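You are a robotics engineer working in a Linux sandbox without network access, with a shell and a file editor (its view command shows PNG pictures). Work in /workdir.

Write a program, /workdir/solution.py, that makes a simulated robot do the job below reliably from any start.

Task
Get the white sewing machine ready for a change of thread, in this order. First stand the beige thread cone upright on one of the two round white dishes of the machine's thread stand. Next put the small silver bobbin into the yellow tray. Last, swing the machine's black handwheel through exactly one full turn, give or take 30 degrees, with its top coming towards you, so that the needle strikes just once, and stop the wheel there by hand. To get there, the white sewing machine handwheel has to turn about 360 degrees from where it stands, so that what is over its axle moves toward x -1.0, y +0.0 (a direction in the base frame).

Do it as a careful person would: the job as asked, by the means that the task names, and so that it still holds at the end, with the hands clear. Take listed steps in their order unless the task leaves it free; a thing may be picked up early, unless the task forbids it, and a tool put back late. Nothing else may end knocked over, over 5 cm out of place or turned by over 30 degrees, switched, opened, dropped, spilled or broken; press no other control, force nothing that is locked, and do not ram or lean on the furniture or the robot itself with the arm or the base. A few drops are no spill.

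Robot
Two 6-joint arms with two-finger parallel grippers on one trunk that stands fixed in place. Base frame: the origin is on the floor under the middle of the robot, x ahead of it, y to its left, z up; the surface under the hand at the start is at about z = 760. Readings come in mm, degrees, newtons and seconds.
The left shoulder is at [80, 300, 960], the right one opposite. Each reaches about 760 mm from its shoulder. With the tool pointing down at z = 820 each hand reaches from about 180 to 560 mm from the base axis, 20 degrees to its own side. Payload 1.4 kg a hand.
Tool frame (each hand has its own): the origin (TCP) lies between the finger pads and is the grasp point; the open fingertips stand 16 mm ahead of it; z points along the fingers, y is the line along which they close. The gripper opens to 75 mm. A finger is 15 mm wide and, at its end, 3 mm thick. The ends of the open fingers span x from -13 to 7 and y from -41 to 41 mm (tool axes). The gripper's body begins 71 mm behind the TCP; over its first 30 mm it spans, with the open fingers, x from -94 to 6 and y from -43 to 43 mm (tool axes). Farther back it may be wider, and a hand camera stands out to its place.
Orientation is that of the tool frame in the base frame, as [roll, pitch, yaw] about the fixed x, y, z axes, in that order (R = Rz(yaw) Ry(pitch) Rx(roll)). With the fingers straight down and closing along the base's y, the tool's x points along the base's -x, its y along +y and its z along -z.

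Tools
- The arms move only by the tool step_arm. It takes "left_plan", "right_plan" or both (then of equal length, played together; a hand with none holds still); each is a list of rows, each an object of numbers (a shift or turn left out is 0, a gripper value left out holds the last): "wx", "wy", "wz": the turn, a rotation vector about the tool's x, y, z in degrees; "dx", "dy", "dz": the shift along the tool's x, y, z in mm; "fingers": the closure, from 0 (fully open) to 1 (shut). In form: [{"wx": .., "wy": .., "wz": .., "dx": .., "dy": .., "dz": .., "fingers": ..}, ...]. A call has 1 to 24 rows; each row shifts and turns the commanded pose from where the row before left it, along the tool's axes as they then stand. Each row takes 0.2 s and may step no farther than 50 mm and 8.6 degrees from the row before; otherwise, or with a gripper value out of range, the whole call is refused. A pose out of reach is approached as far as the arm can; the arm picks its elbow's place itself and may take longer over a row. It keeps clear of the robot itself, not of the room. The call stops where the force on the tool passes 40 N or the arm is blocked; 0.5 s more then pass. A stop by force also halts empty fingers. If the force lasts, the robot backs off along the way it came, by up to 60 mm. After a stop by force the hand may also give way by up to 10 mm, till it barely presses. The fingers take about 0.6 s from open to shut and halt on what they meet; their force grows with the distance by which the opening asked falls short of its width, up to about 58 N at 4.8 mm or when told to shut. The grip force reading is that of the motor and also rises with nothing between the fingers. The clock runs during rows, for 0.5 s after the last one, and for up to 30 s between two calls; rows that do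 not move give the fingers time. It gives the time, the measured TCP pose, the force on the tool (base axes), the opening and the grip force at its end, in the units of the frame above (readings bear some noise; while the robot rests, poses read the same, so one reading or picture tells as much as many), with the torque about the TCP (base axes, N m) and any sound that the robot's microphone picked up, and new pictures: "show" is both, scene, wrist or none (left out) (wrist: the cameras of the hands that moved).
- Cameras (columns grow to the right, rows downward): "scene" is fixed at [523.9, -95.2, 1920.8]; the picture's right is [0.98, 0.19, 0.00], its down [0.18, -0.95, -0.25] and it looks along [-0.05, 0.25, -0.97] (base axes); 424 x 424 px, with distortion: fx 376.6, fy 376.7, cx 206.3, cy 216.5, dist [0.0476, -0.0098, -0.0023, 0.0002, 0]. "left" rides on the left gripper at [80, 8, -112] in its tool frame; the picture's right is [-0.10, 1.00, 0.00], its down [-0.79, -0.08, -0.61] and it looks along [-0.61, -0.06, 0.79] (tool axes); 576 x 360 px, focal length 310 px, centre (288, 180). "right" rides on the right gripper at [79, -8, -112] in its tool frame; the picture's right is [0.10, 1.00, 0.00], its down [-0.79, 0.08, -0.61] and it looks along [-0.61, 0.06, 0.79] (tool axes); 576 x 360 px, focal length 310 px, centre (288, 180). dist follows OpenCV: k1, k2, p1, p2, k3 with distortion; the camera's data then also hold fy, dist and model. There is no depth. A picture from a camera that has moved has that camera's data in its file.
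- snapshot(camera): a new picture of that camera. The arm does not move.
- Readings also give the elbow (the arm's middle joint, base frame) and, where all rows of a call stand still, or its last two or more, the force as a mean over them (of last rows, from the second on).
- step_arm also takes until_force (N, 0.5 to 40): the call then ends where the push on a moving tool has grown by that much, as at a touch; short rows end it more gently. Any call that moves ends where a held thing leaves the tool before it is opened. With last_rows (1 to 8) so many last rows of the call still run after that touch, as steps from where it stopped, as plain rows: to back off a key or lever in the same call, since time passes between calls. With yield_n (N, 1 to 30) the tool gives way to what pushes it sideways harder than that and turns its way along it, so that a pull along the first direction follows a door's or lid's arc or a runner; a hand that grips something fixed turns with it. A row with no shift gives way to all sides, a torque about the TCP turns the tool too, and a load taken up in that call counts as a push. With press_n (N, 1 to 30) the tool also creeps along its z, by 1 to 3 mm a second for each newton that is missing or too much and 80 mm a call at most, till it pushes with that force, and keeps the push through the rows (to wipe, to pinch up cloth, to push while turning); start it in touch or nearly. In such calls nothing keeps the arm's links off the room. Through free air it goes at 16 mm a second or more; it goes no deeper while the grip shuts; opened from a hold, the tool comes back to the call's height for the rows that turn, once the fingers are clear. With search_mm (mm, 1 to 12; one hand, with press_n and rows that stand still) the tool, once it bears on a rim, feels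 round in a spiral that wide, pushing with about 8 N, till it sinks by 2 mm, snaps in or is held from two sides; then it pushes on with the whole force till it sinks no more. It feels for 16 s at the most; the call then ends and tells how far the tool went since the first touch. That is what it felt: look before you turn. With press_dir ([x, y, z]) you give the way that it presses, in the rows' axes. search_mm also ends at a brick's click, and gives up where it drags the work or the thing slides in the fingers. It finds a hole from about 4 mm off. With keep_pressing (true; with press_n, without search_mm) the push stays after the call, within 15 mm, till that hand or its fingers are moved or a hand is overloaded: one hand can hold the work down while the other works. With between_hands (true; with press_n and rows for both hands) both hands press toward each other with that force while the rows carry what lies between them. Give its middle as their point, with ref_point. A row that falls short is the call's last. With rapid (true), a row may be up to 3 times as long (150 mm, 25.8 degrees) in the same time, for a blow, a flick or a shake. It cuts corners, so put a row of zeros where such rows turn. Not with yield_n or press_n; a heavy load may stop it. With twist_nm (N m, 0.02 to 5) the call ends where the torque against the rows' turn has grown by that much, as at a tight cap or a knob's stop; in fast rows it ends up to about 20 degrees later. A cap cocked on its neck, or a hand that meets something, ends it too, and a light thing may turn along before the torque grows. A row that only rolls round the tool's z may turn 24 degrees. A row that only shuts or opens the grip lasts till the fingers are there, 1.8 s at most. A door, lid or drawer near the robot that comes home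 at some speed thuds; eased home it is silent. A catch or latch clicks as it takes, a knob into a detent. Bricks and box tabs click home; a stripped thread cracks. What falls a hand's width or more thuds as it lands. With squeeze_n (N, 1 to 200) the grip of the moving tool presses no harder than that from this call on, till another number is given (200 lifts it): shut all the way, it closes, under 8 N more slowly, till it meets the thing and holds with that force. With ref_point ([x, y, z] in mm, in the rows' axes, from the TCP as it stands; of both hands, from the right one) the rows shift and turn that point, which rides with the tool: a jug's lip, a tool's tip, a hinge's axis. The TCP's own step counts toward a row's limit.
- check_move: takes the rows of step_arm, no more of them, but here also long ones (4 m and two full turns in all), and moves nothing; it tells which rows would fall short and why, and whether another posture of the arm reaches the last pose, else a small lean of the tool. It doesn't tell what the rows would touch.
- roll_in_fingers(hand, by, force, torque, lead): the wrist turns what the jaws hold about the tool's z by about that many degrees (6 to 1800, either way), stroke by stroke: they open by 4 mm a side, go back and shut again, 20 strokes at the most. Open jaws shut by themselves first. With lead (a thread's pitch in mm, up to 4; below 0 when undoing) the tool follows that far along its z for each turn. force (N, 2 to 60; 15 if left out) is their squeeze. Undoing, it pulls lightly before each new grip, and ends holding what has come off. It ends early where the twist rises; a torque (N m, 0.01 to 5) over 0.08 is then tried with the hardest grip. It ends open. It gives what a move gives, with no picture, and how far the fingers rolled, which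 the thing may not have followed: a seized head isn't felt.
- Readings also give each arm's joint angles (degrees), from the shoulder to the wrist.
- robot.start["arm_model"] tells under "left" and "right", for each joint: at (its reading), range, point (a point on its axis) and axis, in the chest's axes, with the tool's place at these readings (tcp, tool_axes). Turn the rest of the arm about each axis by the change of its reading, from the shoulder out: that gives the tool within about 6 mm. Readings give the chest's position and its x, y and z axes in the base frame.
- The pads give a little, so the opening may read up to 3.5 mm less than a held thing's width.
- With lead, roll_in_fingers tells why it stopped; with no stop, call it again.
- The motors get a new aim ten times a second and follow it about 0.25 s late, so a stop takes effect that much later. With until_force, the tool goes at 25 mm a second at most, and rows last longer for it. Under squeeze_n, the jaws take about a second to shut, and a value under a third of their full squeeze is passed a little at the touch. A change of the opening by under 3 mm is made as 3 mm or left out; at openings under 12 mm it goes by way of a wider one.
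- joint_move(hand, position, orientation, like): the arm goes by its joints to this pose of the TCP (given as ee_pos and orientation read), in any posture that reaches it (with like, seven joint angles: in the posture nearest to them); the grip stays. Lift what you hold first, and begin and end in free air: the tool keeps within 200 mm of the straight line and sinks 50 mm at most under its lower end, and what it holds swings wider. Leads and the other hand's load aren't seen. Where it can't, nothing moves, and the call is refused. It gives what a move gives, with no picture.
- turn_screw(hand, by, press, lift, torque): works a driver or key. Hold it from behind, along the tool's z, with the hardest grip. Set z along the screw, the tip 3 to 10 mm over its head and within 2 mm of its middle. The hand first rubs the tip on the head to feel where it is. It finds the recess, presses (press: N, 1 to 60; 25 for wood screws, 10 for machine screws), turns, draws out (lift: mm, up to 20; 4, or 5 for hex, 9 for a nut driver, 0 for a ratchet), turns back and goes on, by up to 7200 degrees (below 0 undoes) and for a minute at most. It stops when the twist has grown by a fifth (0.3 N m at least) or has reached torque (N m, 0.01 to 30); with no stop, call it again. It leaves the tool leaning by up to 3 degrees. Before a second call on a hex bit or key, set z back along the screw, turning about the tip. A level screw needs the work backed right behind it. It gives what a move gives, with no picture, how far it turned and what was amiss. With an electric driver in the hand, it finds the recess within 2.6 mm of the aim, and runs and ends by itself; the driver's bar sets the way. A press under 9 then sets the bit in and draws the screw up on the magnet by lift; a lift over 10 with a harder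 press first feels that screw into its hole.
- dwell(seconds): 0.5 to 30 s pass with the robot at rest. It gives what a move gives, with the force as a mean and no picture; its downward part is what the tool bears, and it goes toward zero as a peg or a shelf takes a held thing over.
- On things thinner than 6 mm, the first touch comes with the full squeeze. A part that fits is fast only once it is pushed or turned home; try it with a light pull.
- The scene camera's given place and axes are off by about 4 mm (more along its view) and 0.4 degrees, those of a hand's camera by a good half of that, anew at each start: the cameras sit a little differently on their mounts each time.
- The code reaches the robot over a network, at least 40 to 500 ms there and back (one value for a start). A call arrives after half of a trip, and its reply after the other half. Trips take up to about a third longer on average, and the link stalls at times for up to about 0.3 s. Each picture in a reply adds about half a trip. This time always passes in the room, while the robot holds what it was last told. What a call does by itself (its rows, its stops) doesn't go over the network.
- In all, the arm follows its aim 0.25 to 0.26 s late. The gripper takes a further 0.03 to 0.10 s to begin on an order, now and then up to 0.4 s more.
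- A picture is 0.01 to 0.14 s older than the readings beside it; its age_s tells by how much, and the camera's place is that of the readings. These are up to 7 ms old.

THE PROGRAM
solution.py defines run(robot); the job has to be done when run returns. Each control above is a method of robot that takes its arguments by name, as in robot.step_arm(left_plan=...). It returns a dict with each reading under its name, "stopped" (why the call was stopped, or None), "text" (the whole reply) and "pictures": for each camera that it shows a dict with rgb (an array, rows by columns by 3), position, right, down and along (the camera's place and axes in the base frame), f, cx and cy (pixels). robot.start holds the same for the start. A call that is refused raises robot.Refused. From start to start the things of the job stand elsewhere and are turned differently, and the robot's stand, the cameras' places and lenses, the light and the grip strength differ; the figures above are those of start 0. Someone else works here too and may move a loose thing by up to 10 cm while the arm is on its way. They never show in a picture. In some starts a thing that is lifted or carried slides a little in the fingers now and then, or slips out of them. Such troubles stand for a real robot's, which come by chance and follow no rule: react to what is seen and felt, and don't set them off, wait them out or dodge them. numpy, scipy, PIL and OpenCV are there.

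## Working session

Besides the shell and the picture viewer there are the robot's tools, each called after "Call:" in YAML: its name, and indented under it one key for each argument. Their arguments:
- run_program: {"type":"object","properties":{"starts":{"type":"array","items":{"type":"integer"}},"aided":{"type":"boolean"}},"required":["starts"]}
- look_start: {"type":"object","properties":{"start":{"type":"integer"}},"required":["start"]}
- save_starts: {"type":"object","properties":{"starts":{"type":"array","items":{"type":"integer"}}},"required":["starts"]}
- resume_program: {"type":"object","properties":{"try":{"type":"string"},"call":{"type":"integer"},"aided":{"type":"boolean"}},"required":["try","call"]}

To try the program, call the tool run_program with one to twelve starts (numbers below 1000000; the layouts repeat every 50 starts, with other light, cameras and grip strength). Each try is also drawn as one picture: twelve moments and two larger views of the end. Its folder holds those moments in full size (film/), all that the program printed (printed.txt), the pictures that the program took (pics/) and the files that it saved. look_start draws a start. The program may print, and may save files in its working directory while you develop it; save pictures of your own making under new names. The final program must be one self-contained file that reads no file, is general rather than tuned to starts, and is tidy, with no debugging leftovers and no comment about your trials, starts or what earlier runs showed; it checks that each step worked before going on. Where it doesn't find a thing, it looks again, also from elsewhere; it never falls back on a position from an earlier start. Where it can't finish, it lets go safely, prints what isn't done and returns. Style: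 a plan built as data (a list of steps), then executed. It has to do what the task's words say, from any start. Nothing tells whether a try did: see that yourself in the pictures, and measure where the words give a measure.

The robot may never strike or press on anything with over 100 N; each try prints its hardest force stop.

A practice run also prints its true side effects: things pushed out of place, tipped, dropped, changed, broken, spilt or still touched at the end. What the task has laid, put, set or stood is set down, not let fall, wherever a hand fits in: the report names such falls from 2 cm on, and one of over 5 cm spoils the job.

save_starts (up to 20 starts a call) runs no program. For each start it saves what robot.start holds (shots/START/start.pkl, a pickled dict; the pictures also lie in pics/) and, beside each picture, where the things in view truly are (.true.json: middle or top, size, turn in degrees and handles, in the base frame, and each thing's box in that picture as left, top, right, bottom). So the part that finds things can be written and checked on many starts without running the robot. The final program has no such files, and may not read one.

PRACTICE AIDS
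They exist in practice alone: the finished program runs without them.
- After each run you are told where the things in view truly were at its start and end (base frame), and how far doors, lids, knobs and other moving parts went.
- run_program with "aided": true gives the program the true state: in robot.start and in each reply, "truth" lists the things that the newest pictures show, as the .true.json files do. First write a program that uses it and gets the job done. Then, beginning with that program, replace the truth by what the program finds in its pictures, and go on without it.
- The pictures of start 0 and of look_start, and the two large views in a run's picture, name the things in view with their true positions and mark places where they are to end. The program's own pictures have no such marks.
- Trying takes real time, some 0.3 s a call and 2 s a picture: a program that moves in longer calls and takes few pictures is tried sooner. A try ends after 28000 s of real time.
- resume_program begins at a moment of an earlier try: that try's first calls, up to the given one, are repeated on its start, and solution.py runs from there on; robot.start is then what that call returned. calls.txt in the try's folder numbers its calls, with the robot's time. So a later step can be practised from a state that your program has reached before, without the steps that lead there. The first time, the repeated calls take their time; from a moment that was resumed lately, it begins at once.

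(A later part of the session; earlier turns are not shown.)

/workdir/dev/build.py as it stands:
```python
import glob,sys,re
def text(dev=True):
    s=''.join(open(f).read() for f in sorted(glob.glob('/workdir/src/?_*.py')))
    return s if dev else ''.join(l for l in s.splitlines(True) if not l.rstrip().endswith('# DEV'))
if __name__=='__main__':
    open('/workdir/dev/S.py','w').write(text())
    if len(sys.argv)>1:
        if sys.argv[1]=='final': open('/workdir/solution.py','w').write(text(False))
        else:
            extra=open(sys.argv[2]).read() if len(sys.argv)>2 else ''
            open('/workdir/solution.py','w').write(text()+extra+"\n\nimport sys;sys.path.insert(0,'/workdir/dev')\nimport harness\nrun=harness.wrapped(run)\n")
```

```bash
cd /workdir && rm -rf dev/src_v7 && cp -r src dev/src_v7 && python dev/build.py final && cp solution.py dev/final_057.py && wc -l solution.py && python -m py_compile solution.py && grep -n -i -E "DEV|truth|\.note\(|open\(|pickle|harness|start ?[0-9]|trial|sys\.|__import__" solution.py; diff dev/final_045.py solution.py; ls runs | tail -5; ls runs | grep -E "start1(2[5-9]|3)[0-9]+" | head
```

```text
1802 solution.py
1264c1264
< LYING = Way(85.0, (0.0,), (0.0, 5.0, 10.0, 15.0), ((85.0, 0.0), (45.0, 0.0), (0.0, 0.0)))
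---
> LYING = Way(85.0, (0.0, -12.0, 12.0, -24.0, 24.0), (0.0, 5.0, 10.0, 15.0), ((85.0, 0.0), (45.0, 0.0), (0.0, 0.0)))
1296,1297c1296,1301
<     """The easiest grip, in the cone's frame, on the cone at that pose, and its ease."""
<     grips = side_grip(way.height, np.array(way.azimuths), dip) @ turn(2, roll)
---
>     """The easiest grip, in the cone's frame, on the cone at that pose, and its ease.
> 
>     A hand that leans over a lying cone grips it less deeply, to keep its lower finger off the table.
>     """
>     slants = np.abs(way.azimuths) * (way is LYING)
>     grips = side_grip(way.height, np.array(way.azimuths), dip) @ turn(2, roll) @ shift(np.outer(slants / 3, -UP))
1299c1303
<     ease = job.rig.room_now().ease(hand, poses, WIDEST, touching=("table",), ignoring=("cone",))
---
>     ease = job.rig.room_now().ease(hand, poses, WIDEST, touching=("table",), ignoring=("cone",)) - 0.003 * slants
1326c1330
<                    for hand in HANDS for dip in (-25.0, -10.0, 0.0, 10.0, 20.0, 30.0, 45.0) for roll in rolls]
---
>                    for hand in HANDS for dip in (-40.0, -25.0, -10.0, 0.0, 10.0, 20.0, 30.0, 45.0) for roll in rolls]
1346a1351,1352
>         if seen is None and way is LYING and not any(stage) and grip[2, 2] > 0.3:
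>             break  # from this low behind a lying cone, its foot hides the rest
1417c1423
<         if ease < -0.6:
---
>         if ease < -0.6 or place[2, 2] > 0.3:  # out of reach, or the hand would come from below the dish
1748a1755
>     Over one that has slipped out, the fingers open first, so that they do not hook its tip.
1750c1757
<     arm = job.arm
---
>     arm, had = job.arm, job.held
1754c1761
<     if job.held:
---
>     if had:
1756,1760c1763,1767
<         if arm.opening < 6:
<             job.give_up(None)
<         elif job.held == "cone" and (barely_lifted(job) or not holds_cone_well(job)):
<             let_go(job)
<     elif 6 < arm.opening < 50:
---
>     if had and arm.opening < 6:
>         job.give_up(None)
>     if job.held == "cone" and (barely_lifted(job) or not holds_cone_well(job)):
>         let_go(job)
>     elif not job.held and (had == "cone" or 6 < arm.opening < 50):
052_start349
053_start327
054_start322
055_start327
056_start322
```

Call:
run_program:
  starts: [1267,1300,1302,1305,1311,1322,1324,1328,1330,1337,1342,1346]

```text
start 1267: the program ran to its end; ended at 217 s after 142 calls; force stops 0; side effects: none; picture: runs/057_start1267/film.png
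truly, at the start (base frame, mm): thread cone middle [618.0, 9.0, 853.0], turned 139.0 degrees; white sewing machine thread stand top [765.0, -120.0, 966.0], turned -90.0 degrees; bobbin middle [357.0, -157.0, 785.0], turned 175.0 degrees; finished tray top [353.0, 72.0, 783.0], turned 88.0 degrees; white sewing machine handwheel middle [535.0, 51.0, 1005.0], turned to -0.0 degrees (shut 0.0, open 360.0); thread cone middle [380.0, -370.0, 845.0], turned 177.0 degrees; seam tape roll middle [550.0, -380.0, 766.0], turned 90.0 degrees; oil can middle [500.0, -500.0, 853.0], turned 130.0 degrees; white sewing machine reverse lever middle [457.0, 148.0, 855.0], turned to 0.0 degrees (shut 0.0, open 30.0); thread cone middle [700.0, -400.0, 833.0], turned 27.0 degrees; white sewing machine stitch dial middle [465.0, 135.0, 930.0], turned to 90.0 degrees (shut 0.0, open 180.0); white sewing machine bobbin cover middle [535.0, 353.0, 799.0], slid to 0.0 (shut 0.0, open 70.0); parts tray middle [353.0, 72.0, 789.0], turned 88.0 degrees; cross screwdriver middle [720.0, -315.0, 772.0], turned -180.0 degrees; white sewing machine foot lifter middle [496.0, 515.0, 912.0], turned to -0.0 degrees (shut 0.0, open 60.0); thread cone middle [680.0, -520.0, 833.0], turned -179.0 degrees
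truly, at the end (base frame, mm): thread cone middle [752.0, -202.0, 1039.0], turned 89.0 degrees; white sewing machine thread stand top [765.0, -120.0, 966.0], turned -90.0 degrees; bobbin middle [358.0, 81.0, 789.0], turned 138.0 degrees; finished tray top [353.0, 79.0, 783.0], turned 88.0 degrees; white sewing machine handwheel middle [535.0, 51.0, 1005.0], turned to 362.5 degrees (shut 0.0, open 360.0); thread cone middle [380.0, -370.0, 845.0], turned 177.0 degrees; oil can middle [500.0, -500.0, 853.0], turned 130.0 degrees; white sewing machine foot lifter middle [496.0, 515.0, 912.0], turned to -0.0 degrees (shut 0.0, open 60.0); seam tape roll middle [550.0, -380.0, 766.0], turned 90.0 degrees; notepad middle [420.0, -640.0, 764.0], turned 100.0 degrees
truly, parts that move: white sewing machine handwheel turns from 0 (shut) to 360 (open) degrees: -0 at the start, -0 to 362.5 on the way, 362.5 at the end; white sewing machine reverse lever turns from 0 (shut) to 30 (open) degrees: 0 at the start, 0 to 0 on the way, 0 at the end; white sewing machine stitch dial turns from 0 (shut) to 180 (open) degrees: 90 at the start, 90 to 90 on the way, 90 at the end; white sewing machine bobbin cover slides from 0 (shut) to 70 (open) mm: 0 at the start, 0 to 0 on the way, 0 at the end; white sewing machine foot lifter turns from 0 (shut) to 60 (open) degrees: -0 at the start, -0 to -0 on the way, -0 at the end; white sewing machine table power switch turns from 0 (shut) to 90 (open) degrees: 0 at the start, 0 to 0 on the way, 0 at the end
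Done.

start 1300: the program ran to its end; ended at 186 s after 111 calls; force stops 0; side effects: cone tipped; picture: runs/057_start1300/film.png
truly, at the start (base frame, mm): thread cone middle [620.0, 99.0, 853.0], turned -20.0 degrees; white sewing machine thread stand top [765.0, 180.0, 966.0], turned -90.0 degrees; bobbin middle [325.0, 120.0, 785.0], turned 125.0 degrees; finished tray top [356.0, 254.0, 783.0], turned 63.0 degrees; white sewing machine handwheel middle [535.0, 351.0, 1005.0], turned to -0.0 degrees (shut 0.0, open 360.0); parts tray middle [356.0, 254.0, 789.0], turned 63.0 degrees; notepad middle [420.0, -340.0, 764.0], turned 100.0 degrees; white sewing machine stitch dial middle [465.0, 435.0, 930.0], turned to 90.0 degrees (shut 0.0, open 180.0); white sewing machine reverse lever middle [457.0, 448.0, 855.0], turned to 0.0 degrees (shut 0.0, open 30.0); oil can middle [500.0, -200.0, 853.0], turned 130.0 degrees; white sewing machine table power switch middle [275.0, 270.0, 685.0], turned to 0.0 degrees (shut 0.0, open 90.0); thread cone middle [380.0, -70.0, 845.0], turned 177.0 degrees; seam tape roll middle [550.0, -80.0, 766.0], turned 90.0 degrees; thread cone middle [680.0, -220.0, 833.0], turned -179.0 degrees; tape measure middle [700.0, -390.0, 793.0], turned 120.0 degrees; thread cone middle [700.0, -100.0, 833.0], turned 27.0 degrees
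truly, at the end (base frame, mm): thread cone middle [963.0, 226.0, 802.0], turned 97.0 degrees; white sewing machine thread stand top [765.0, 180.0, 966.0], turned -90.0 degrees; bobbin middle [325.0, 120.0, 785.0], turned 125.0 degrees; finished tray top [356.0, 254.0, 783.0], turned 63.0 degrees; white sewing machine handwheel middle [535.0, 351.0, 1005.0], turned to -0.0 degrees (shut 0.0, open 360.0); notepad middle [420.0, -340.0, 764.0], turned 100.0 degrees; white sewing machine stitch dial middle [465.0, 435.0, 930.0], turned to 90.0 degrees (shut 0.0, open 180.0); oil can middle [500.0, -200.0, 853.0], turned 130.0 degrees; thread cone middle [380.0, -70.0, 845.0], turned 177.0 degrees; white sewing machine reverse lever middle [457.0, 448.0, 855.0], turned to 0.0 degrees (shut 0.0, open 30.0); parts tray middle [356.0, 254.0, 789.0], turned 63.0 degrees; white sewing machine table power switch middle [275.0, 270.0, 685.0], turned to 0.0 degrees (shut 0.0, open 90.0)
truly, parts that move: white sewing machine handwheel turns from 0 (shut) to 360 (open) degrees: -0 at the start, -0 to -0 on the way, -0 at the end; white sewing machine stitch dial turns from 0 (shut) to 180 (open) degrees: 90 at the start, 90 to 90 on the way, 90 at the end; white sewing machine reverse lever turns from 0 (shut) to 30 (open) degrees: 0 at the start, 0 to 0 on the way, 0 at the end; white sewing machine table power switch turns from 0 (shut) to 90 (open) degrees: 0 at the start, 0 to 0 on the way, 0 at the end; white sewing machine bobbin cover slides from 0 (shut) to 70 (open) mm: 0 at the start, 0 to 0 on the way, 0 at the end; white sewing machine foot lifter turns from 0 (shut) to 60 (open) degrees: -0 at the start, -0 to -0 on the way, -0 at the end; white sewing machine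 presser foot slides from 0 (shut) to 18 (open) mm: -0 at the start, -0 to -0 on the way, -0 at the end
stand the cone on a dish: the cone is not where it seemed to be
pick up the thread cone: neither arm reaches the cone
pick up the thread cone: neither arm reaches the cone
pick up the thread cone: neither arm reaches the cone
pick up the thread cone: neither arm reaches the cone
pick up the thread cone: neither arm reaches the cone
pick up the thread cone: neither arm reaches the cone
pick up the thread cone: neither arm reaches the cone
pick up the thread cone: neither arm reaches the cone
pick up the thread cone: neither arm reaches the cone
Not done: pick up the thread cone; stand the cone on a dish; pick up the bobbin; lay the bobbin in the tray; turn the handwheel once

start 1302: the program ran to its end; ended at 211 s after 127 calls; force stops 0; side effects: none; picture: runs/057_start1302/film.png
truly, at the start (base frame, mm): thread cone middle [430.0, -60.0, 853.0], turned -173.0 degrees; white sewing machine thread stand top [715.0, -70.0, 966.0], turned -90.0 degrees; bobbin middle [335.0, -99.0, 785.0], turned 130.0 degrees; finished tray top [290.0, 73.0, 783.0], turned 104.0 degrees; white sewing machine handwheel middle [485.0, 101.0, 1005.0], turned to -0.0 degrees (shut 0.0, open 360.0); thread cone middle [330.0, -320.0, 845.0], turned 177.0 degrees; oil can middle [450.0, -450.0, 853.0], turned 130.0 degrees; seam tape roll middle [500.0, -330.0, 766.0], turned 90.0 degrees; white sewing machine bobbin cover middle [485.0, 403.0, 799.0], slid to 0.0 (shut 0.0, open 70.0); white sewing machine reverse lever middle [407.0, 198.0, 855.0], turned to 0.0 degrees (shut 0.0, open 30.0); white sewing machine stitch dial middle [415.0, 185.0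, 930.0], turned to 90.0 degrees (shut 0.0, open 180.0); white sewing machine foot lifter middle [446.0, 565.0, 912.0], turned to -0.0 degrees (shut 0.0, open 60.0); thread cone middle [650.0, -350.0, 833.0], turned 27.0 degrees; thread cone middle [630.0, -470.0, 833.0], turned -179.0 degrees; cross screwdriver middle [670.0, -265.0, 772.0], turned -180.0 degrees; notepad middle [370.0, -590.0, 764.0], turned 100.0 degrees
truly, at the end (base frame, mm): thread cone middle [715.0, -154.0, 1039.0], turned -153.0 degrees; white sewing machine thread stand top [715.0, -70.0, 966.0], turned -90.0 degrees; bobbin middle [290.0, 77.0, 789.0], turned 119.0 degrees; finished tray top [290.0, 73.0, 783.0], turned 104.0 degrees; white sewing machine handwheel middle [485.0, 101.0, 1005.0], turned to 358.0 degrees (shut 0.0, open 360.0); thread cone middle [330.0, -320.0, 845.0], turned 177.0 degrees; white sewing machine foot lifter middle [446.0, 565.0, 912.0], turned to -0.0 degrees (shut 0.0, open 60.0); oil can middle [450.0, -450.0, 853.0], turned 130.0 degrees; white sewing machine stitch dial middle [415.0, 185.0, 930.0], turned to 90.0 degrees (shut 0.0, open 180.0); white sewing machine reverse lever middle [407.0, 198.0, 855.0], turned to 0.0 degrees (shut 0.0, open 30.0); white sewing machine presser foot middle [493.0, 510.0, 831.0], slid to -0.0 (shut 0.0, open 18.0); white sewing machine bobbin cover middle [485.0, 403.0, 799.0], slid to 0.0 (shut 0.0, open 70.0); seam tape roll middle [500.0, -330.0, 766.0], turned 90.0 degrees; notepad middle [370.0, -590.0, 764.0], turned 100.0 degrees; parts tray middle [290.0, 73.0, 789.0], turned 104.0 degrees; thread cone middle [650.0, -350.0, 833.0], turned 27.0 degrees
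truly, parts that move: white sewing machine handwheel turns from 0 (shut) to 360 (open) degrees: -0 at the start, -0 to 358 on the way, 358 at the end; white sewing machine bobbin cover slides from 0 (shut) to 70 (open) mm: 0 at the start, 0 to 0 on the way, 0 at the end; white sewing machine reverse lever turns from 0 (shut) to 30 (open) degrees: 0 at the start, 0 to 0 on the way, 0 at the end; white sewing machine stitch dial turns from 0 (shut) to 180 (open) degrees: 90 at the start, 90 to 90 on the way, 90 at the end; white sewing machine foot lifter turns from 0 (shut) to 60 (open) degrees: -0 at the start, -0 to -0 on the way, -0 at the end; white sewing machine presser foot slides from 0 (shut) to 18 (open) mm: -0 at the start, -0 to -0 on the way, -0 at the end; white sewing machine table power switch turns from 0 (shut) to 90 (open) degrees: 0 at the start, 0 to 0 on the way, 0 at the end
Done.

start 1305: the program ran to its end; ended at 212 s after 143 calls; force stops 0; side effects: none; picture: runs/057_start1305/film.png
truly, at the start (base frame, mm): thread cone middle [574.0, -66.0, 853.0], turned 26.0 degrees; white sewing machine thread stand top [715.0, -70.0, 966.0], turned -90.0 degrees; bobbin middle [425.0, 9.0, 785.0], turned -89.0 degrees; finished tray top [265.0, 192.0, 783.0], turned -91.0 degrees; white sewing machine handwheel middle [485.0, 101.0, 1005.0], turned to -0.0 degrees (shut 0.0, open 360.0); thread cone middle [330.0, -320.0, 845.0], turned 177.0 degrees; oil can middle [450.0, -450.0, 853.0], turned 130.0 degrees; seam tape roll middle [500.0, -330.0, 766.0], turned 90.0 degrees; parts tray middle [265.0, 192.0, 789.0], turned -91.0 degrees; white sewing machine reverse lever middle [407.0, 198.0, 855.0], turned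 to 0.0 degrees (shut 0.0, open 30.0); white sewing machine bobbin cover middle [485.0, 403.0, 799.0], slid to 0.0 (shut 0.0, open 70.0); white sewing machine stitch dial middle [415.0, 185.0, 930.0], turned to 90.0 degrees (shut 0.0, open 180.0); thread cone middle [650.0, -350.0, 833.0], turned 27.0 degrees; thread cone middle [630.0, -470.0, 833.0], turned -179.0 degrees; cross screwdriver middle [670.0, -265.0, 772.0], turned -180.0 degrees; notepad middle [370.0, -590.0, 764.0], turned 100.0 degrees
truly, at the end (base frame, mm): thread cone middle [714.0, -152.0, 1039.0], turned 47.0 degrees; white sewing machine thread stand top [715.0, -70.0, 966.0], turned -90.0 degrees; bobbin middle [277.0, 197.0, 789.0], turned -79.0 degrees; finished tray top [269.0, 198.0, 783.0], turned -91.0 degrees; white sewing machine handwheel middle [485.0, 101.0, 1005.0], turned to 362.2 degrees (shut 0.0, open 360.0); thread cone middle [330.0, -320.0, 845.0], turned 177.0 degrees; oil can middle [450.0, -450.0, 853.0], turned 130.0 degrees; seam tape roll middle [500.0, -330.0, 766.0], turned 90.0 degrees; parts tray middle [269.0, 198.0, 789.0], turned -91.0 degrees; white sewing machine stitch dial middle [415.0, 185.0, 930.0], turned to 90.0 degrees (shut 0.0, open 180.0); white sewing machine reverse lever middle [407.0, 198.0, 855.0], turned to 0.0 degrees (shut 0.0, open 30.0); notepad middle [370.0, -590.0, 764.0], turned 100.0 degrees; white sewing machine bobbin cover middle [485.0, 403.0, 799.0], slid to 0.0 (shut 0.0, open 70.0); thread cone middle [650.0, -350.0, 833.0], turned 27.0 degrees; thread cone middle [630.0, -470.0, 833.0], turned -179.0 degrees
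truly, parts that move: white sewing machine handwheel turns from 0 (shut) to 360 (open) degrees: -0 at the start, -0 to 362.2 on the way, 362.2 at the end; white sewing machine reverse lever turns from 0 (shut) to 30 (open) degrees: 0 at the start, 0 to 0 on the way, 0 at the end; white sewing machine bobbin cover slides from 0 (shut) to 70 (open) mm: 0 at the start, 0 to 0 on the way, 0 at the end; white sewing machine stitch dial turns from 0 (shut) to 180 (open) degrees: 90 at the start, 90 to 90 on the way, 90 at the end; white sewing machine table power switch turns from 0 (shut) to 90 (open) degrees: 0 at the start, 0 to 0 on the way, 0 at the end
Done.

start 1311: the program ran to its end; ended at 254 s after 166 calls; force stops 0; side effects: none; picture: runs/057_start1311/film.png
truly, at the start (base frame, mm): thread cone middle [562.0, -196.0, 853.0], turned -153.0 degrees; white sewing machine thread stand top [765.0, -120.0, 966.0], turned -90.0 degrees; bobbin middle [431.0, -83.0, 785.0], turned -180.0 degrees; finished tray top [329.0, 68.0, 783.0], turned -77.0 degrees; white sewing machine handwheel middle [535.0, 51.0, 1005.0], turned to -0.0 degrees (shut 0.0, open 360.0); seam tape roll middle [550.0, -380.0, 766.0], turned 90.0 degrees; thread cone middle [380.0, -370.0, 845.0], turned 177.0 degrees; oil can middle [500.0, -500.0, 853.0], turned 130.0 degrees; white sewing machine reverse lever middle [457.0, 148.0, 855.0], turned to 0.0 degrees (shut 0.0, open 30.0); thread cone middle [700.0, -400.0, 833.0], turned 27.0 degrees; white sewing machine stitch dial middle [465.0, 135.0, 930.0], turned to 90.0 degrees (shut 0.0, open 180.0); cross screwdriver middle [720.0, -315.0, 772.0], turned -180.0 degrees; white sewing machine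 bobbin cover middle [535.0, 353.0, 799.0], slid to 0.0 (shut 0.0, open 70.0); parts tray middle [329.0, 68.0, 789.0], turned -77.0 degrees; white sewing machine foot lifter middle [496.0, 515.0, 912.0], turned to -0.0 degrees (shut 0.0, open 60.0); thread cone middle [680.0, -520.0, 833.0], turned -179.0 degrees
truly, at the end (base frame, mm): thread cone middle [766.0, -204.0, 1039.0], turned -133.0 degrees; white sewing machine thread stand top [765.0, -120.0, 966.0], turned -90.0 degrees; bobbin middle [331.0, 82.0, 789.0], turned 151.0 degrees; finished tray top [324.0, 74.0, 783.0], turned -78.0 degrees; white sewing machine handwheel middle [535.0, 51.0, 1005.0], turned to 357.0 degrees (shut 0.0, open 360.0); thread cone middle [380.0, -370.0, 845.0], turned 177.0 degrees; white sewing machine foot lifter middle [496.0, 515.0, 912.0], turned to -0.0 degrees (shut 0.0, open 60.0); oil can middle [500.0, -500.0, 853.0], turned 130.0 degrees; seam tape roll middle [550.0, -380.0, 766.0], turned 90.0 degrees; white sewing machine stitch dial middle [465.0, 135.0, 930.0], turned to 90.0 degrees (shut 0.0, open 180.0); white sewing machine bobbin cover middle [535.0, 353.0, 799.0], slid to 0.0 (shut 0.0, open 70.0); white sewing machine reverse lever middle [457.0, 148.0, 855.0], turned to 0.0 degrees (shut 0.0, open 30.0); notepad middle [420.0, -640.0, 764.0], turned 100.0 degrees; parts tray middle [324.0, 74.0, 789.0], turned -78.0 degrees
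truly, parts that move: white sewing machine handwheel turns from 0 (shut) to 360 (open) degrees: -0 at the start, -0 to 357 on the way, 357 at the end; white sewing machine reverse lever turns from 0 (shut) to 30 (open) degrees: 0 at the start, 0 to 0 on the way, 0 at the end; white sewing machine stitch dial turns from 0 (shut) to 180 (open) degrees: 90 at the start, 90 to 90 on the way, 90 at the end; white sewing machine bobbin cover slides from 0 (shut) to 70 (open) mm: 0 at the start, 0 to 0 on the way, 0 at the end; white sewing machine foot lifter turns from 0 (shut) to 60 (open) degrees: -0 at the start, -0 to -0 on the way, -0 at the end; white sewing machine table power switch turns from 0 (shut) to 90 (open) degrees: 0 at the start, 0 to 0 on the way, 0 at the end; white sewing machine presser foot slides from 0 (shut) to 18 (open) mm: -0 at the start, -0 to -0 on the way, -0 at the end
pick up the bobbin: the bobbin is not where it seemed to be
Done.

start 1322: the program ran to its end; ended at 235 s after 137 calls; force stops 0; side effects: none; picture: runs/057_start1322/film.png
truly, at the start (base frame, mm): thread cone middle [562.0, 156.0, 853.0], turned 107.0 degrees; white sewing machine thread stand top [765.0, 180.0, 966.0], turned -90.0 degrees; bobbin middle [377.0, 136.0, 785.0], turned 162.0 degrees; white sewing machine handwheel middle [535.0, 351.0, 1005.0], turned to -0.0 degrees (shut 0.0, open 360.0); notepad middle [420.0, -340.0, 764.0], turned 100.0 degrees; white sewing machine stitch dial middle [465.0, 435.0, 930.0], turned to 90.0 degrees (shut 0.0, open 180.0); white sewing machine reverse lever middle [457.0, 448.0, 855.0], turned to 0.0 degrees (shut 0.0, open 30.0); oil can middle [500.0, -200.0, 853.0], turned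 130.0 degrees; parts tray middle [330.0, 457.0, 789.0], turned -83.0 degrees; thread cone middle [380.0, -70.0, 845.0], turned 177.0 degrees; seam tape roll middle [550.0, -80.0, 766.0], turned 90.0 degrees; thread cone middle [680.0, -220.0, 833.0], turned -179.0 degrees; tape measure middle [700.0, -390.0, 793.0], turned 120.0 degrees; thread cone middle [700.0, -100.0, 833.0], turned 27.0 degrees; white sewing machine bobbin cover middle [535.0, 653.0, 799.0], slid to 0.0 (shut 0.0, open 70.0); cardboard core middle [560.0, -580.0, 660.0], turned 90.0 degrees
truly, at the end (base frame, mm): thread cone middle [754.0, 91.0, 1039.0], turned 116.0 degrees; white sewing machine thread stand top [765.0, 180.0, 966.0], turned -90.0 degrees; white sewing machine handwheel middle [535.0, 351.0, 1005.0], turned to 352.5 degrees (shut 0.0, open 360.0); white sewing machine stitch dial middle [465.0, 435.0, 930.0], turned to 90.0 degrees (shut 0.0, open 180.0); parts tray middle [330.0, 457.0, 789.0], turned -83.0 degrees; notepad middle [420.0, -340.0, 764.0], turned 100.0 degrees; oil can middle [500.0, -200.0, 853.0], turned 130.0 degrees; thread cone middle [380.0, -70.0, 845.0], turned 177.0 degrees
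truly, parts that move: white sewing machine handwheel turns from 0 (shut) to 360 (open) degrees: -0 at the start, -0.2 to 352.5 on the way, 352.5 at the end; white sewing machine stitch dial turns from 0 (shut) to 180 (open) degrees: 90 at the start, 90 to 90 on the way, 90 at the end; white sewing machine reverse lever turns from 0 (shut) to 30 (open) degrees: 0 at the start, 0 to 0 on the way, 0 at the end; white sewing machine bobbin cover slides from 0 (shut) to 70 (open) mm: 0 at the start, 0 to 0 on the way, 0 at the end
Done.

start 1324: the program ran to its end; ended at 221 s after 143 calls; force stops 0; side effects: none; picture: runs/057_start1324/film.png
truly, at the start (base frame, mm): thread cone middle [593.0, 286.0, 853.0], turned -20.0 degrees; white sewing machine thread stand top [765.0, 180.0, 966.0], turned -90.0 degrees; bobbin middle [367.0, 158.0, 785.0], turned 22.0 degrees; finished tray top [349.0, 364.0, 783.0], turned -76.0 degrees; white sewing machine handwheel middle [535.0, 351.0, 1005.0], turned to -0.0 degrees (shut 0.0, open 360.0); notepad middle [420.0, -340.0, 764.0], turned 100.0 degrees; parts tray middle [349.0, 364.0, 789.0], turned -76.0 degrees; white sewing machine stitch dial middle [465.0, 435.0, 930.0], turned to 90.0 degrees (shut 0.0, open 180.0); white sewing machine reverse lever middle [457.0, 448.0, 855.0], turned to 0.0 degrees (shut 0.0, open 30.0); oil can middle [500.0, -200.0, 853.0], turned 130.0 degrees; thread cone middle [380.0, -70.0, 845.0], turned 177.0 degrees; seam tape roll middle [550.0, -80.0, 766.0], turned 90.0 degrees; thread cone middle [680.0, -220.0, 833.0], turned -179.0 degrees; tape measure middle [700.0, -390.0, 793.0], turned 120.0 degrees; thread cone middle [700.0, -100.0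, 833.0], turned 27.0 degrees; cardboard core middle [560.0, -580.0, 660.0], turned 90.0 degrees
truly, at the end (base frame, mm): thread cone middle [765.0, 263.0, 1039.0], turned -71.0 degrees; white sewing machine thread stand top [765.0, 180.0, 966.0], turned -90.0 degrees; bobbin middle [356.0, 361.0, 789.0], turned 84.0 degrees; finished tray top [356.0, 359.0, 783.0], turned -75.0 degrees; white sewing machine handwheel middle [535.0, 351.0, 1005.0], turned to 359.8 degrees (shut 0.0, open 360.0); white sewing machine stitch dial middle [465.0, 435.0, 930.0], turned to 90.0 degrees (shut 0.0, open 180.0); parts tray middle [356.0, 359.0, 789.0], turned -75.0 degrees; white sewing machine reverse lever middle [457.0, 448.0, 855.0], turned to 0.0 degrees (shut 0.0, open 30.0); notepad middle [420.0, -340.0, 764.0], turned 100.0 degrees; oil can middle [500.0, -200.0, 853.0], turned 130.0 degrees; thread cone middle [380.0, -70.0, 845.0], turned 177.0 degrees
truly, parts that move: white sewing machine handwheel turns from 0 (shut) to 360 (open) degrees: -0 at the start, -0.1 to 359.8 on the way, 359.8 at the end; white sewing machine stitch dial turns from 0 (shut) to 180 (open) degrees: 90 at the start, 90 to 90 on the way, 90 at the end; white sewing machine reverse lever turns from 0 (shut) to 30 (open) degrees: 0 at the start, 0 to 0 on the way, 0 at the end; white sewing machine bobbin cover slides from 0 (shut) to 70 (open) mm: 0 at the start, 0 to 0 on the way, 0 at the end; white sewing machine presser foot slides from 0 (shut) to 18 (open) mm: -0 at the start, -0 to -0 on the way, -0 at the end
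pick up the bobbin: the bobbin is not where it seemed to be
Done.

start 1328: the program ran to its end; ended at 237 s after 152 calls; force stops 0; side effects: none; picture: runs/057_start1328/film.png
truly, at the start (base frame, mm): thread cone middle [625.0, -224.0, 853.0], turned 20.0 degrees; white sewing machine thread stand top [765.0, -120.0, 966.0], turned -90.0 degrees; bobbin middle [431.0, -136.0, 785.0], turned 20.0 degrees; finished tray top [342.0, 198.0, 783.0], turned 92.0 degrees; white sewing machine handwheel middle [535.0, 51.0, 1005.0], turned to -0.0 degrees (shut 0.0, open 360.0); thread cone middle [380.0, -370.0, 845.0], turned 177.0 degrees; seam tape roll middle [550.0, -380.0, 766.0], turned 90.0 degrees; parts tray middle [342.0, 198.0, 789.0], turned 92.0 degrees; oil can middle [500.0, -500.0, 853.0], turned 130.0 degrees; white sewing machine reverse lever middle [457.0, 148.0, 855.0], turned to 0.0 degrees (shut 0.0, open 30.0); thread cone middle [700.0, -400.0, 833.0], turned 27.0 degrees; white sewing machine stitch dial middle [465.0, 135.0, 930.0], turned to 90.0 degrees (shut 0.0, open 180.0); white sewing machine bobbin cover middle [535.0, 353.0, 799.0], slid to 0.0 (shut 0.0, open 70.0); cross screwdriver middle [720.0, -315.0, 772.0], turned -180.0 degrees; white sewing machine foot lifter middle [496.0, 515.0, 912.0], turned to -0.0 degrees (shut 0.0, open 60.0); thread cone middle [680.0, -520.0, 833.0], turned -179.0 degrees
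truly, at the end (base frame, mm): thread cone middle [765.0, -199.0, 1039.0], turned 91.0 degrees; white sewing machine thread stand top [765.0, -120.0, 966.0], turned -90.0 degrees; bobbin middle [342.0, 199.0, 789.0], turned 104.0 degrees; finished tray top [342.0, 198.0, 783.0], turned 92.0 degrees; white sewing machine handwheel middle [535.0, 51.0, 1005.0], turned to 366.6 degrees (shut 0.0, open 360.0); thread cone middle [380.0, -370.0, 845.0], turned 177.0 degrees; white sewing machine foot lifter middle [496.0, 515.0, 912.0], turned to -0.0 degrees (shut 0.0, open 60.0); parts tray middle [342.0, 198.0, 789.0], turned 92.0 degrees; oil can middle [500.0, -500.0, 853.0], turned 130.0 degrees; white sewing machine presser foot middle [543.0, 460.0, 831.0], slid to -0.0 (shut 0.0, open 18.0); white sewing machine stitch dial middle [465.0, 135.0, 930.0], turned to 90.0 degrees (shut 0.0, open 180.0); white sewing machine bobbin cover middle [535.0, 353.0, 799.0], slid to 0.0 (shut 0.0, open 70.0); white sewing machine reverse lever middle [457.0, 148.0, 855.0], turned to 0.0 degrees (shut 0.0, open 30.0); seam tape roll middle [550.0, -380.0, 766.0], turned 90.0 degrees; notepad middle [420.0, -640.0, 764.0], turned 100.0 degrees
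truly, parts that move: white sewing machine handwheel turns from 0 (shut) to 360 (open) degrees: -0 at the start, -0 to 366.6 on the way, 366.6 at the end; white sewing machine reverse lever turns from 0 (shut) to 30 (open) degrees: 0 at the start, 0 to 0 on the way, 0 at the end; white sewing machine stitch dial turns from 0 (shut) to 180 (open) degrees: 90 at the start, 90 to 90 on the way, 90 at the end; white sewing machine bobbin cover slides from 0 (shut) to 70 (open) mm: 0 at the start, 0 to 0 on the way, 0 at the end; white sewing machine foot lifter turns from 0 (shut) to 60 (open) degrees: -0 at the start, -0 to -0 on the way, -0 at the end; white sewing machine table power switch turns from 0 (shut) to 90 (open) degrees: 0 at the start, 0 to 0 on the way, 0 at the end; white sewing machine presser foot slides from 0 (shut) to 18 (open) mm: -0 at the start, -0 to -0 on the way, -0 at the end
pick up the bobbin: the bobbin is not where it seemed to be
Done.

start 1330: the program ran to its end; ended at 198 s after 129 calls; force stops 0; side effects: none; picture: runs/057_start1330/film.png
truly, at the start (base frame, mm): thread cone middle [527.0, -134.0, 853.0], turned 144.0 degrees; white sewing machine thread stand top [715.0, -70.0, 966.0], turned -90.0 degrees; bobbin middle [331.0, -100.0, 785.0], turned 38.0 degrees; finished tray top [277.0, 62.0, 783.0], turned 112.0 degrees; white sewing machine handwheel middle [485.0, 101.0, 1005.0], turned to -0.0 degrees (shut 0.0, open 360.0); thread cone middle [330.0, -320.0, 845.0], turned 177.0 degrees; oil can middle [450.0, -450.0, 853.0], turned 130.0 degrees; seam tape roll middle [500.0, -330.0, 766.0], turned 90.0 degrees; white sewing machine bobbin cover middle [485.0, 403.0, 799.0], slid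 to 0.0 (shut 0.0, open 70.0); white sewing machine reverse lever middle [407.0, 198.0, 855.0], turned to 0.0 degrees (shut 0.0, open 30.0); white sewing machine stitch dial middle [415.0, 185.0, 930.0], turned to 90.0 degrees (shut 0.0, open 180.0); white sewing machine foot lifter middle [446.0, 565.0, 912.0], turned to -0.0 degrees (shut 0.0, open 60.0); white sewing machine presser foot middle [493.0, 510.0, 831.0], slid to -0.0 (shut 0.0, open 18.0); thread cone middle [650.0, -350.0, 833.0], turned 27.0 degrees; thread cone middle [630.0, -470.0, 833.0], turned -179.0 degrees; cross screwdriver middle [670.0, -265.0, 772.0], turned -180.0 degrees
truly, at the end (base frame, mm): thread cone middle [710.0, -154.0, 1039.0], turned 154.0 degrees; white sewing machine thread stand top [715.0, -70.0, 966.0], turned -90.0 degrees; bobbin middle [277.0, 62.0, 789.0], turned 38.0 degrees; finished tray top [277.0, 62.0, 783.0], turned 112.0 degrees; white sewing machine handwheel middle [485.0, 101.0, 1005.0], turned to 365.5 degrees (shut 0.0, open 360.0); thread cone middle [330.0, -320.0, 845.0], turned 177.0 degrees; white sewing machine foot lifter middle [446.0, 565.0, 912.0], turned to -0.0 degrees (shut 0.0, open 60.0); oil can middle [450.0, -450.0, 853.0], turned 130.0 degrees; white sewing machine stitch dial middle [415.0, 185.0, 930.0], turned to 90.0 degrees (shut 0.0, open 180.0); white sewing machine reverse lever middle [407.0, 198.0, 855.0], turned to 0.0 degrees (shut 0.0, open 30.0); white sewing machine presser foot middle [493.0, 510.0, 831.0], slid to -0.0 (shut 0.0, open 18.0); white sewing machine bobbin cover middle [485.0, 403.0, 799.0], slid to 0.0 (shut 0.0, open 70.0); seam tape roll middle [500.0, -330.0, 766.0], turned 90.0 degrees; notepad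 middle [370.0, -590.0, 764.0], turned 100.0 degrees; thread cone middle [650.0, -350.0, 833.0], turned 27.0 degrees; parts tray middle [277.0, 62.0, 789.0], turned 112.0 degrees
truly, parts that move: white sewing machine handwheel turns from 0 (shut) to 360 (open) degrees: -0 at the start, -0 to 365.5 on the way, 365.5 at the end; white sewing machine bobbin cover slides from 0 (shut) to 70 (open) mm: 0 at the start, 0 to 0 on the way, 0 at the end; white sewing machine reverse lever turns from 0 (shut) to 30 (open) degrees: 0 at the start, 0 to 0 on the way, 0 at the end; white sewing machine stitch dial turns from 0 (shut) to 180 (open) degrees: 90 at the start, 90 to 90 on the way, 90 at the end; white sewing machine foot lifter turns from 0 (shut) to 60 (open) degrees: -0 at the start, -0 to -0 on the way, -0 at the end; white sewing machine presser foot slides from 0 (shut) to 18 (open) mm: -0 at the start, -0 to -0 on the way, -0 at the end; white sewing machine table power switch turns from 0 (shut) to 90 (open) degrees: 0 at the start, 0 to 0 on the way, 0 at the end
Done.

start 1337: the program ran to its end; ended at 238 s after 149 calls; force stops 0; side effects: none; picture: runs/057_start1337/film.png
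truly, at the start (base frame, mm): thread cone middle [640.0, -125.0, 853.0], turned -158.0 degrees; white sewing machine thread stand top [765.0, -120.0, 966.0], turned -90.0 degrees; bobbin middle [296.0, -66.0, 785.0], turned -162.0 degrees; finished tray top [325.0, 107.0, 783.0], turned 105.0 degrees; white sewing machine handwheel middle [535.0, 51.0, 1005.0], turned to -0.0 degrees (shut 0.0, open 360.0); seam tape roll middle [550.0, -380.0, 766.0], turned 90.0 degrees; thread cone middle [380.0, -370.0, 845.0], turned 177.0 degrees; oil can middle [500.0, -500.0, 853.0], turned 130.0 degrees; white sewing machine reverse lever middle [457.0, 148.0, 855.0], turned to 0.0 degrees (shut 0.0, open 30.0); parts tray middle [325.0, 107.0, 789.0], turned 105.0 degrees; thread cone middle [700.0, -400.0, 833.0], turned 27.0 degrees; white sewing machine stitch dial middle [465.0, 135.0, 930.0], turned to 90.0 degrees (shut 0.0, open 180.0); white sewing machine bobbin cover middle [535.0, 353.0, 799.0], slid to 0.0 (shut 0.0, open 70.0); cross screwdriver middle [720.0, -315.0, 772.0], turned -180.0 degrees; white sewing machine foot lifter middle [496.0, 515.0, 912.0], turned to -0.0 degrees (shut 0.0, open 60.0); white sewing machine presser foot middle [543.0, 460.0, 831.0], slid to -0.0 (shut 0.0, open 18.0)
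truly, at the end (base frame, mm): thread cone middle [770.0, -204.0, 1039.0], turned -158.0 degrees; white sewing machine thread stand top [765.0, -120.0, 966.0], turned -90.0 degrees; bobbin middle [321.0, 100.0, 789.0], turned -134.0 degrees; finished tray top [327.0, 104.0, 783.0], turned 105.0 degrees; white sewing machine handwheel middle [535.0, 51.0, 1005.0], turned to 358.4 degrees (shut 0.0, open 360.0); thread cone middle [380.0, -370.0, 845.0], turned 177.0 degrees; white sewing machine foot lifter middle [496.0, 515.0, 912.0], turned to -0.0 degrees (shut 0.0, open 60.0); oil can middle [500.0, -500.0, 853.0], turned 130.0 degrees; white sewing machine presser foot middle [543.0, 460.0, 831.0], slid to -0.0 (shut 0.0, open 18.0); white sewing machine stitch dial middle [465.0, 135.0, 930.0], turned to 90.0 degrees (shut 0.0, open 180.0); white sewing machine bobbin cover middle [535.0, 353.0, 799.0], slid to 0.0 (shut 0.0, open 70.0); seam tape roll middle [550.0, -380.0, 766.0], turned 90.0 degrees; white sewing machine reverse lever middle [457.0, 148.0, 855.0], turned to 0.0 degrees (shut 0.0, open 30.0); parts tray middle [327.0, 104.0, 789.0], turned 105.0 degrees; notepad middle [420.0, -640.0, 764.0], turned 100.0 degrees
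truly, parts that move: white sewing machine handwheel turns from 0 (shut) to 360 (open) degrees: -0 at the start, -0.1 to 358.4 on the way, 358.4 at the end; white sewing machine reverse lever turns from 0 (shut) to 30 (open) degrees: 0 at the start, 0 to 0 on the way, 0 at the end; white sewing machine stitch dial turns from 0 (shut) to 180 (open) degrees: 90 at the start, 90 to 90 on the way, 90 at the end; white sewing machine bobbin cover slides from 0 (shut) to 70 (open) mm: 0 at the start, 0 to 0 on the way, 0 at the end; white sewing machine foot lifter turns from 0 (shut) to 60 (open) degrees: -0 at the start, -0 to -0 on the way, -0 at the end; white sewing machine presser foot slides from 0 (shut) to 18 (open) mm: -0 at the start, -0 to -0 on the way, -0 at the end; white sewing machine table power switch turns from 0 (shut) to 90 (open) degrees: 0 at the start, 0 to 0 on the way, 0 at the end
pick up the bobbin: the bobbin is not where it seemed to be
Done.

start 1342: the program ran to its end; ended at 337 s after 189 calls; force stops 0; side effects: none; picture: runs/057_start1342/film.png
truly, at the start (base frame, mm): thread cone middle [568.0, 187.0, 853.0], turned 109.0 degrees; white sewing machine thread stand top [765.0, 80.0, 966.0], turned -90.0 degrees; bobbin middle [380.0, 166.0, 785.0], turned -50.0 degrees; finished tray top [327.0, 414.0, 783.0], turned 79.0 degrees; white sewing machine handwheel middle [535.0, 251.0, 1005.0], turned to -0.0 degrees (shut 0.0, open 360.0); oil can middle [500.0, -300.0, 853.0], turned 130.0 degrees; thread cone middle [380.0, -170.0, 845.0], turned 177.0 degrees; parts tray middle [327.0, 414.0, 789.0], turned 79.0 degrees; white sewing machine reverse lever middle [457.0, 348.0, 855.0], turned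 to 0.0 degrees (shut 0.0, open 30.0); white sewing machine stitch dial middle [465.0, 335.0, 930.0], turned to 90.0 degrees (shut 0.0, open 180.0); notepad middle [420.0, -440.0, 764.0], turned 100.0 degrees; seam tape roll middle [550.0, -180.0, 766.0], turned 90.0 degrees; white sewing machine table power switch middle [275.0, 170.0, 685.0], turned to 0.0 degrees (shut 0.0, open 90.0); thread cone middle [680.0, -320.0, 833.0], turned -179.0 degrees; thread cone middle [700.0, -200.0, 833.0], turned 27.0 degrees; white sewing machine bobbin cover middle [535.0, 553.0, 799.0], slid to 0.0 (shut 0.0, open 70.0)
truly, at the end (base frame, mm): thread cone middle [770.0, 171.0, 1039.0], turned 60.0 degrees; white sewing machine thread stand top [765.0, 80.0, 966.0], turned -90.0 degrees; bobbin middle [319.0, 413.0, 789.0], turned -10.0 degrees; finished tray top [327.0, 414.0, 783.0], turned 79.0 degrees; white sewing machine handwheel middle [535.0, 251.0, 1005.0], turned to 357.6 degrees (shut 0.0, open 360.0); thread cone middle [380.0, -170.0, 845.0], turned 177.0 degrees; oil can middle [500.0, -300.0, 853.0], turned 130.0 degrees; parts tray middle [327.0, 414.0, 789.0], turned 79.0 degrees; notepad middle [420.0, -440.0, 764.0], turned 100.0 degrees; white sewing machine stitch dial middle [465.0, 335.0, 930.0], turned to 90.0 degrees (shut 0.0, open 180.0); white sewing machine reverse lever middle [457.0, 348.0, 855.0], turned to 0.0 degrees (shut 0.0, open 30.0); seam tape roll middle [550.0, -180.0, 766.0], turned 90.0 degrees; white sewing machine foot lifter middle [496.0, 715.0, 912.0], turned to -0.0 degrees (shut 0.0, open 60.0)
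truly, parts that move: white sewing machine handwheel turns from 0 (shut) to 360 (open) degrees: -0 at the start, -0 to 357.6 on the way, 357.6 at the end; white sewing machine reverse lever turns from 0 (shut) to 30 (open) degrees: 0 at the start, 0 to 0 on the way, 0 at the end; white sewing machine stitch dial turns from 0 (shut) to 180 (open) degrees: 90 at the start, 90 to 90 on the way, 90 at the end; white sewing machine table power switch turns from 0 (shut) to 90 (open) degrees: 0 at the start, 0 to 0 on the way, 0 at the end; white sewing machine bobbin cover slides from 0 (shut) to 70 (open) mm: 0 at the start, 0 to 0 on the way, 0 at the end; white sewing machine foot lifter turns from 0 (shut) to 60 (open) degrees: -0 at the start, -0 to -0 on the way, -0 at the end; white sewing machine presser foot slides from 0 (shut) to 18 (open) mm: -0 at the start, -0 to -0 on the way, -0 at the end
turn the handwheel once: stopped in row 7 (right hand): the arm was blocked (hand on something outside); the commanded pose is now the measured one
turn the handwheel once: stopped in row 15 (right hand): the arm was blocked (hand on something outside); the commanded pose is now the measured one
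Done.

start 1346: the program ran to its end; ended at 216 s after 138 calls; force stops 0; side effects: none; picture: runs/057_start1346/film.png
truly, at the start (base frame, mm): thread cone middle [548.0, -38.0, 853.0], turned 156.0 degrees; white sewing machine thread stand top [715.0, -70.0, 966.0], turned -90.0 degrees; bobbin middle [338.0, 20.0, 785.0], turned -67.0 degrees; finished tray top [266.0, 139.0, 783.0], turned -100.0 degrees; white sewing machine handwheel middle [485.0, 101.0, 1005.0], turned to -0.0 degrees (shut 0.0, open 360.0); thread cone middle [330.0, -320.0, 845.0], turned 177.0 degrees; oil can middle [450.0, -450.0, 853.0], turned 130.0 degrees; seam tape roll middle [500.0, -330.0, 766.0], turned 90.0 degrees; white sewing machine bobbin cover middle [485.0, 403.0, 799.0], slid to 0.0 (shut 0.0, open 70.0); white sewing machine reverse lever middle [407.0, 198.0, 855.0], turned to 0.0 degrees (shut 0.0, open 30.0); white sewing machine stitch dial middle [415.0, 185.0, 930.0], turned to 90.0 degrees (shut 0.0, open 180.0); white sewing machine foot lifter middle [446.0, 565.0, 912.0], turned to -0.0 degrees (shut 0.0, open 60.0); parts tray middle [266.0, 139.0, 789.0], turned -100.0 degrees; thread cone middle [650.0, -350.0, 833.0], turned 27.0 degrees; thread cone middle [630.0, -470.0, 833.0], turned -179.0 degrees; cross screwdriver middle [670.0, -265.0, 772.0], turned -180.0 degrees
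truly, at the end (base frame, mm): thread cone middle [715.0, -148.0, 1039.0], turned 147.0 degrees; white sewing machine thread stand top [715.0, -70.0, 966.0], turned -90.0 degrees; bobbin middle [265.0, 137.0, 789.0], turned -57.0 degrees; finished tray top [266.0, 139.0, 783.0], turned -100.0 degrees; white sewing machine handwheel middle [485.0, 101.0, 1005.0], turned to 373.6 degrees (shut 0.0, open 360.0); thread cone middle [330.0, -320.0, 845.0], turned 177.0 degrees; oil can middle [450.0, -450.0, 853.0], turned 130.0 degrees; white sewing machine foot lifter middle [446.0, 565.0, 912.0], turned to -0.0 degrees (shut 0.0, open 60.0); seam tape roll middle [500.0, -330.0, 766.0], turned 90.0 degrees; notepad middle [370.0, -590.0, 764.0], turned 100.0 degrees; white sewing machine stitch dial middle [415.0, 185.0, 930.0], turned to 90.0 degrees (shut 0.0, open 180.0); white sewing machine bobbin cover middle [485.0, 403.0, 799.0], slid to 0.0 (shut 0.0, open 70.0); white sewing machine reverse lever middle [407.0, 198.0, 855.0], turned to 0.0 degrees (shut 0.0, open 30.0); parts tray middle [266.0, 139.0, 789.0], turned -100.0 degrees; thread cone middle [650.0, -350.0, 833.0], turned 27.0 degrees; thread cone middle [630.0, -470.0, 833.0], turned -179.0 degrees
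truly, parts that move: white sewing machine handwheel turns from 0 (shut) to 360 (open) degrees: -0 at the start, -0 to 373.6 on the way, 373.6 at the end; white sewing machine bobbin cover slides from 0 (shut) to 70 (open) mm: 0 at the start, 0 to 0 on the way, 0 at the end; white sewing machine reverse lever turns from 0 (shut) to 30 (open) degrees: 0 at the start, 0 to 0 on the way, 0 at the end; white sewing machine stitch dial turns from 0 (shut) to 180 (open) degrees: 90 at the start, 90 to 90 on the way, 90 at the end; white sewing machine foot lifter turns from 0 (shut) to 60 (open) degrees: -0 at the start, -0 to -0 on the way, -0 at the end; white sewing machine table power switch turns from 0 (shut) to 90 (open) degrees: 0 at the start, 0 to 0 on the way, 0 at the end
Done.
```

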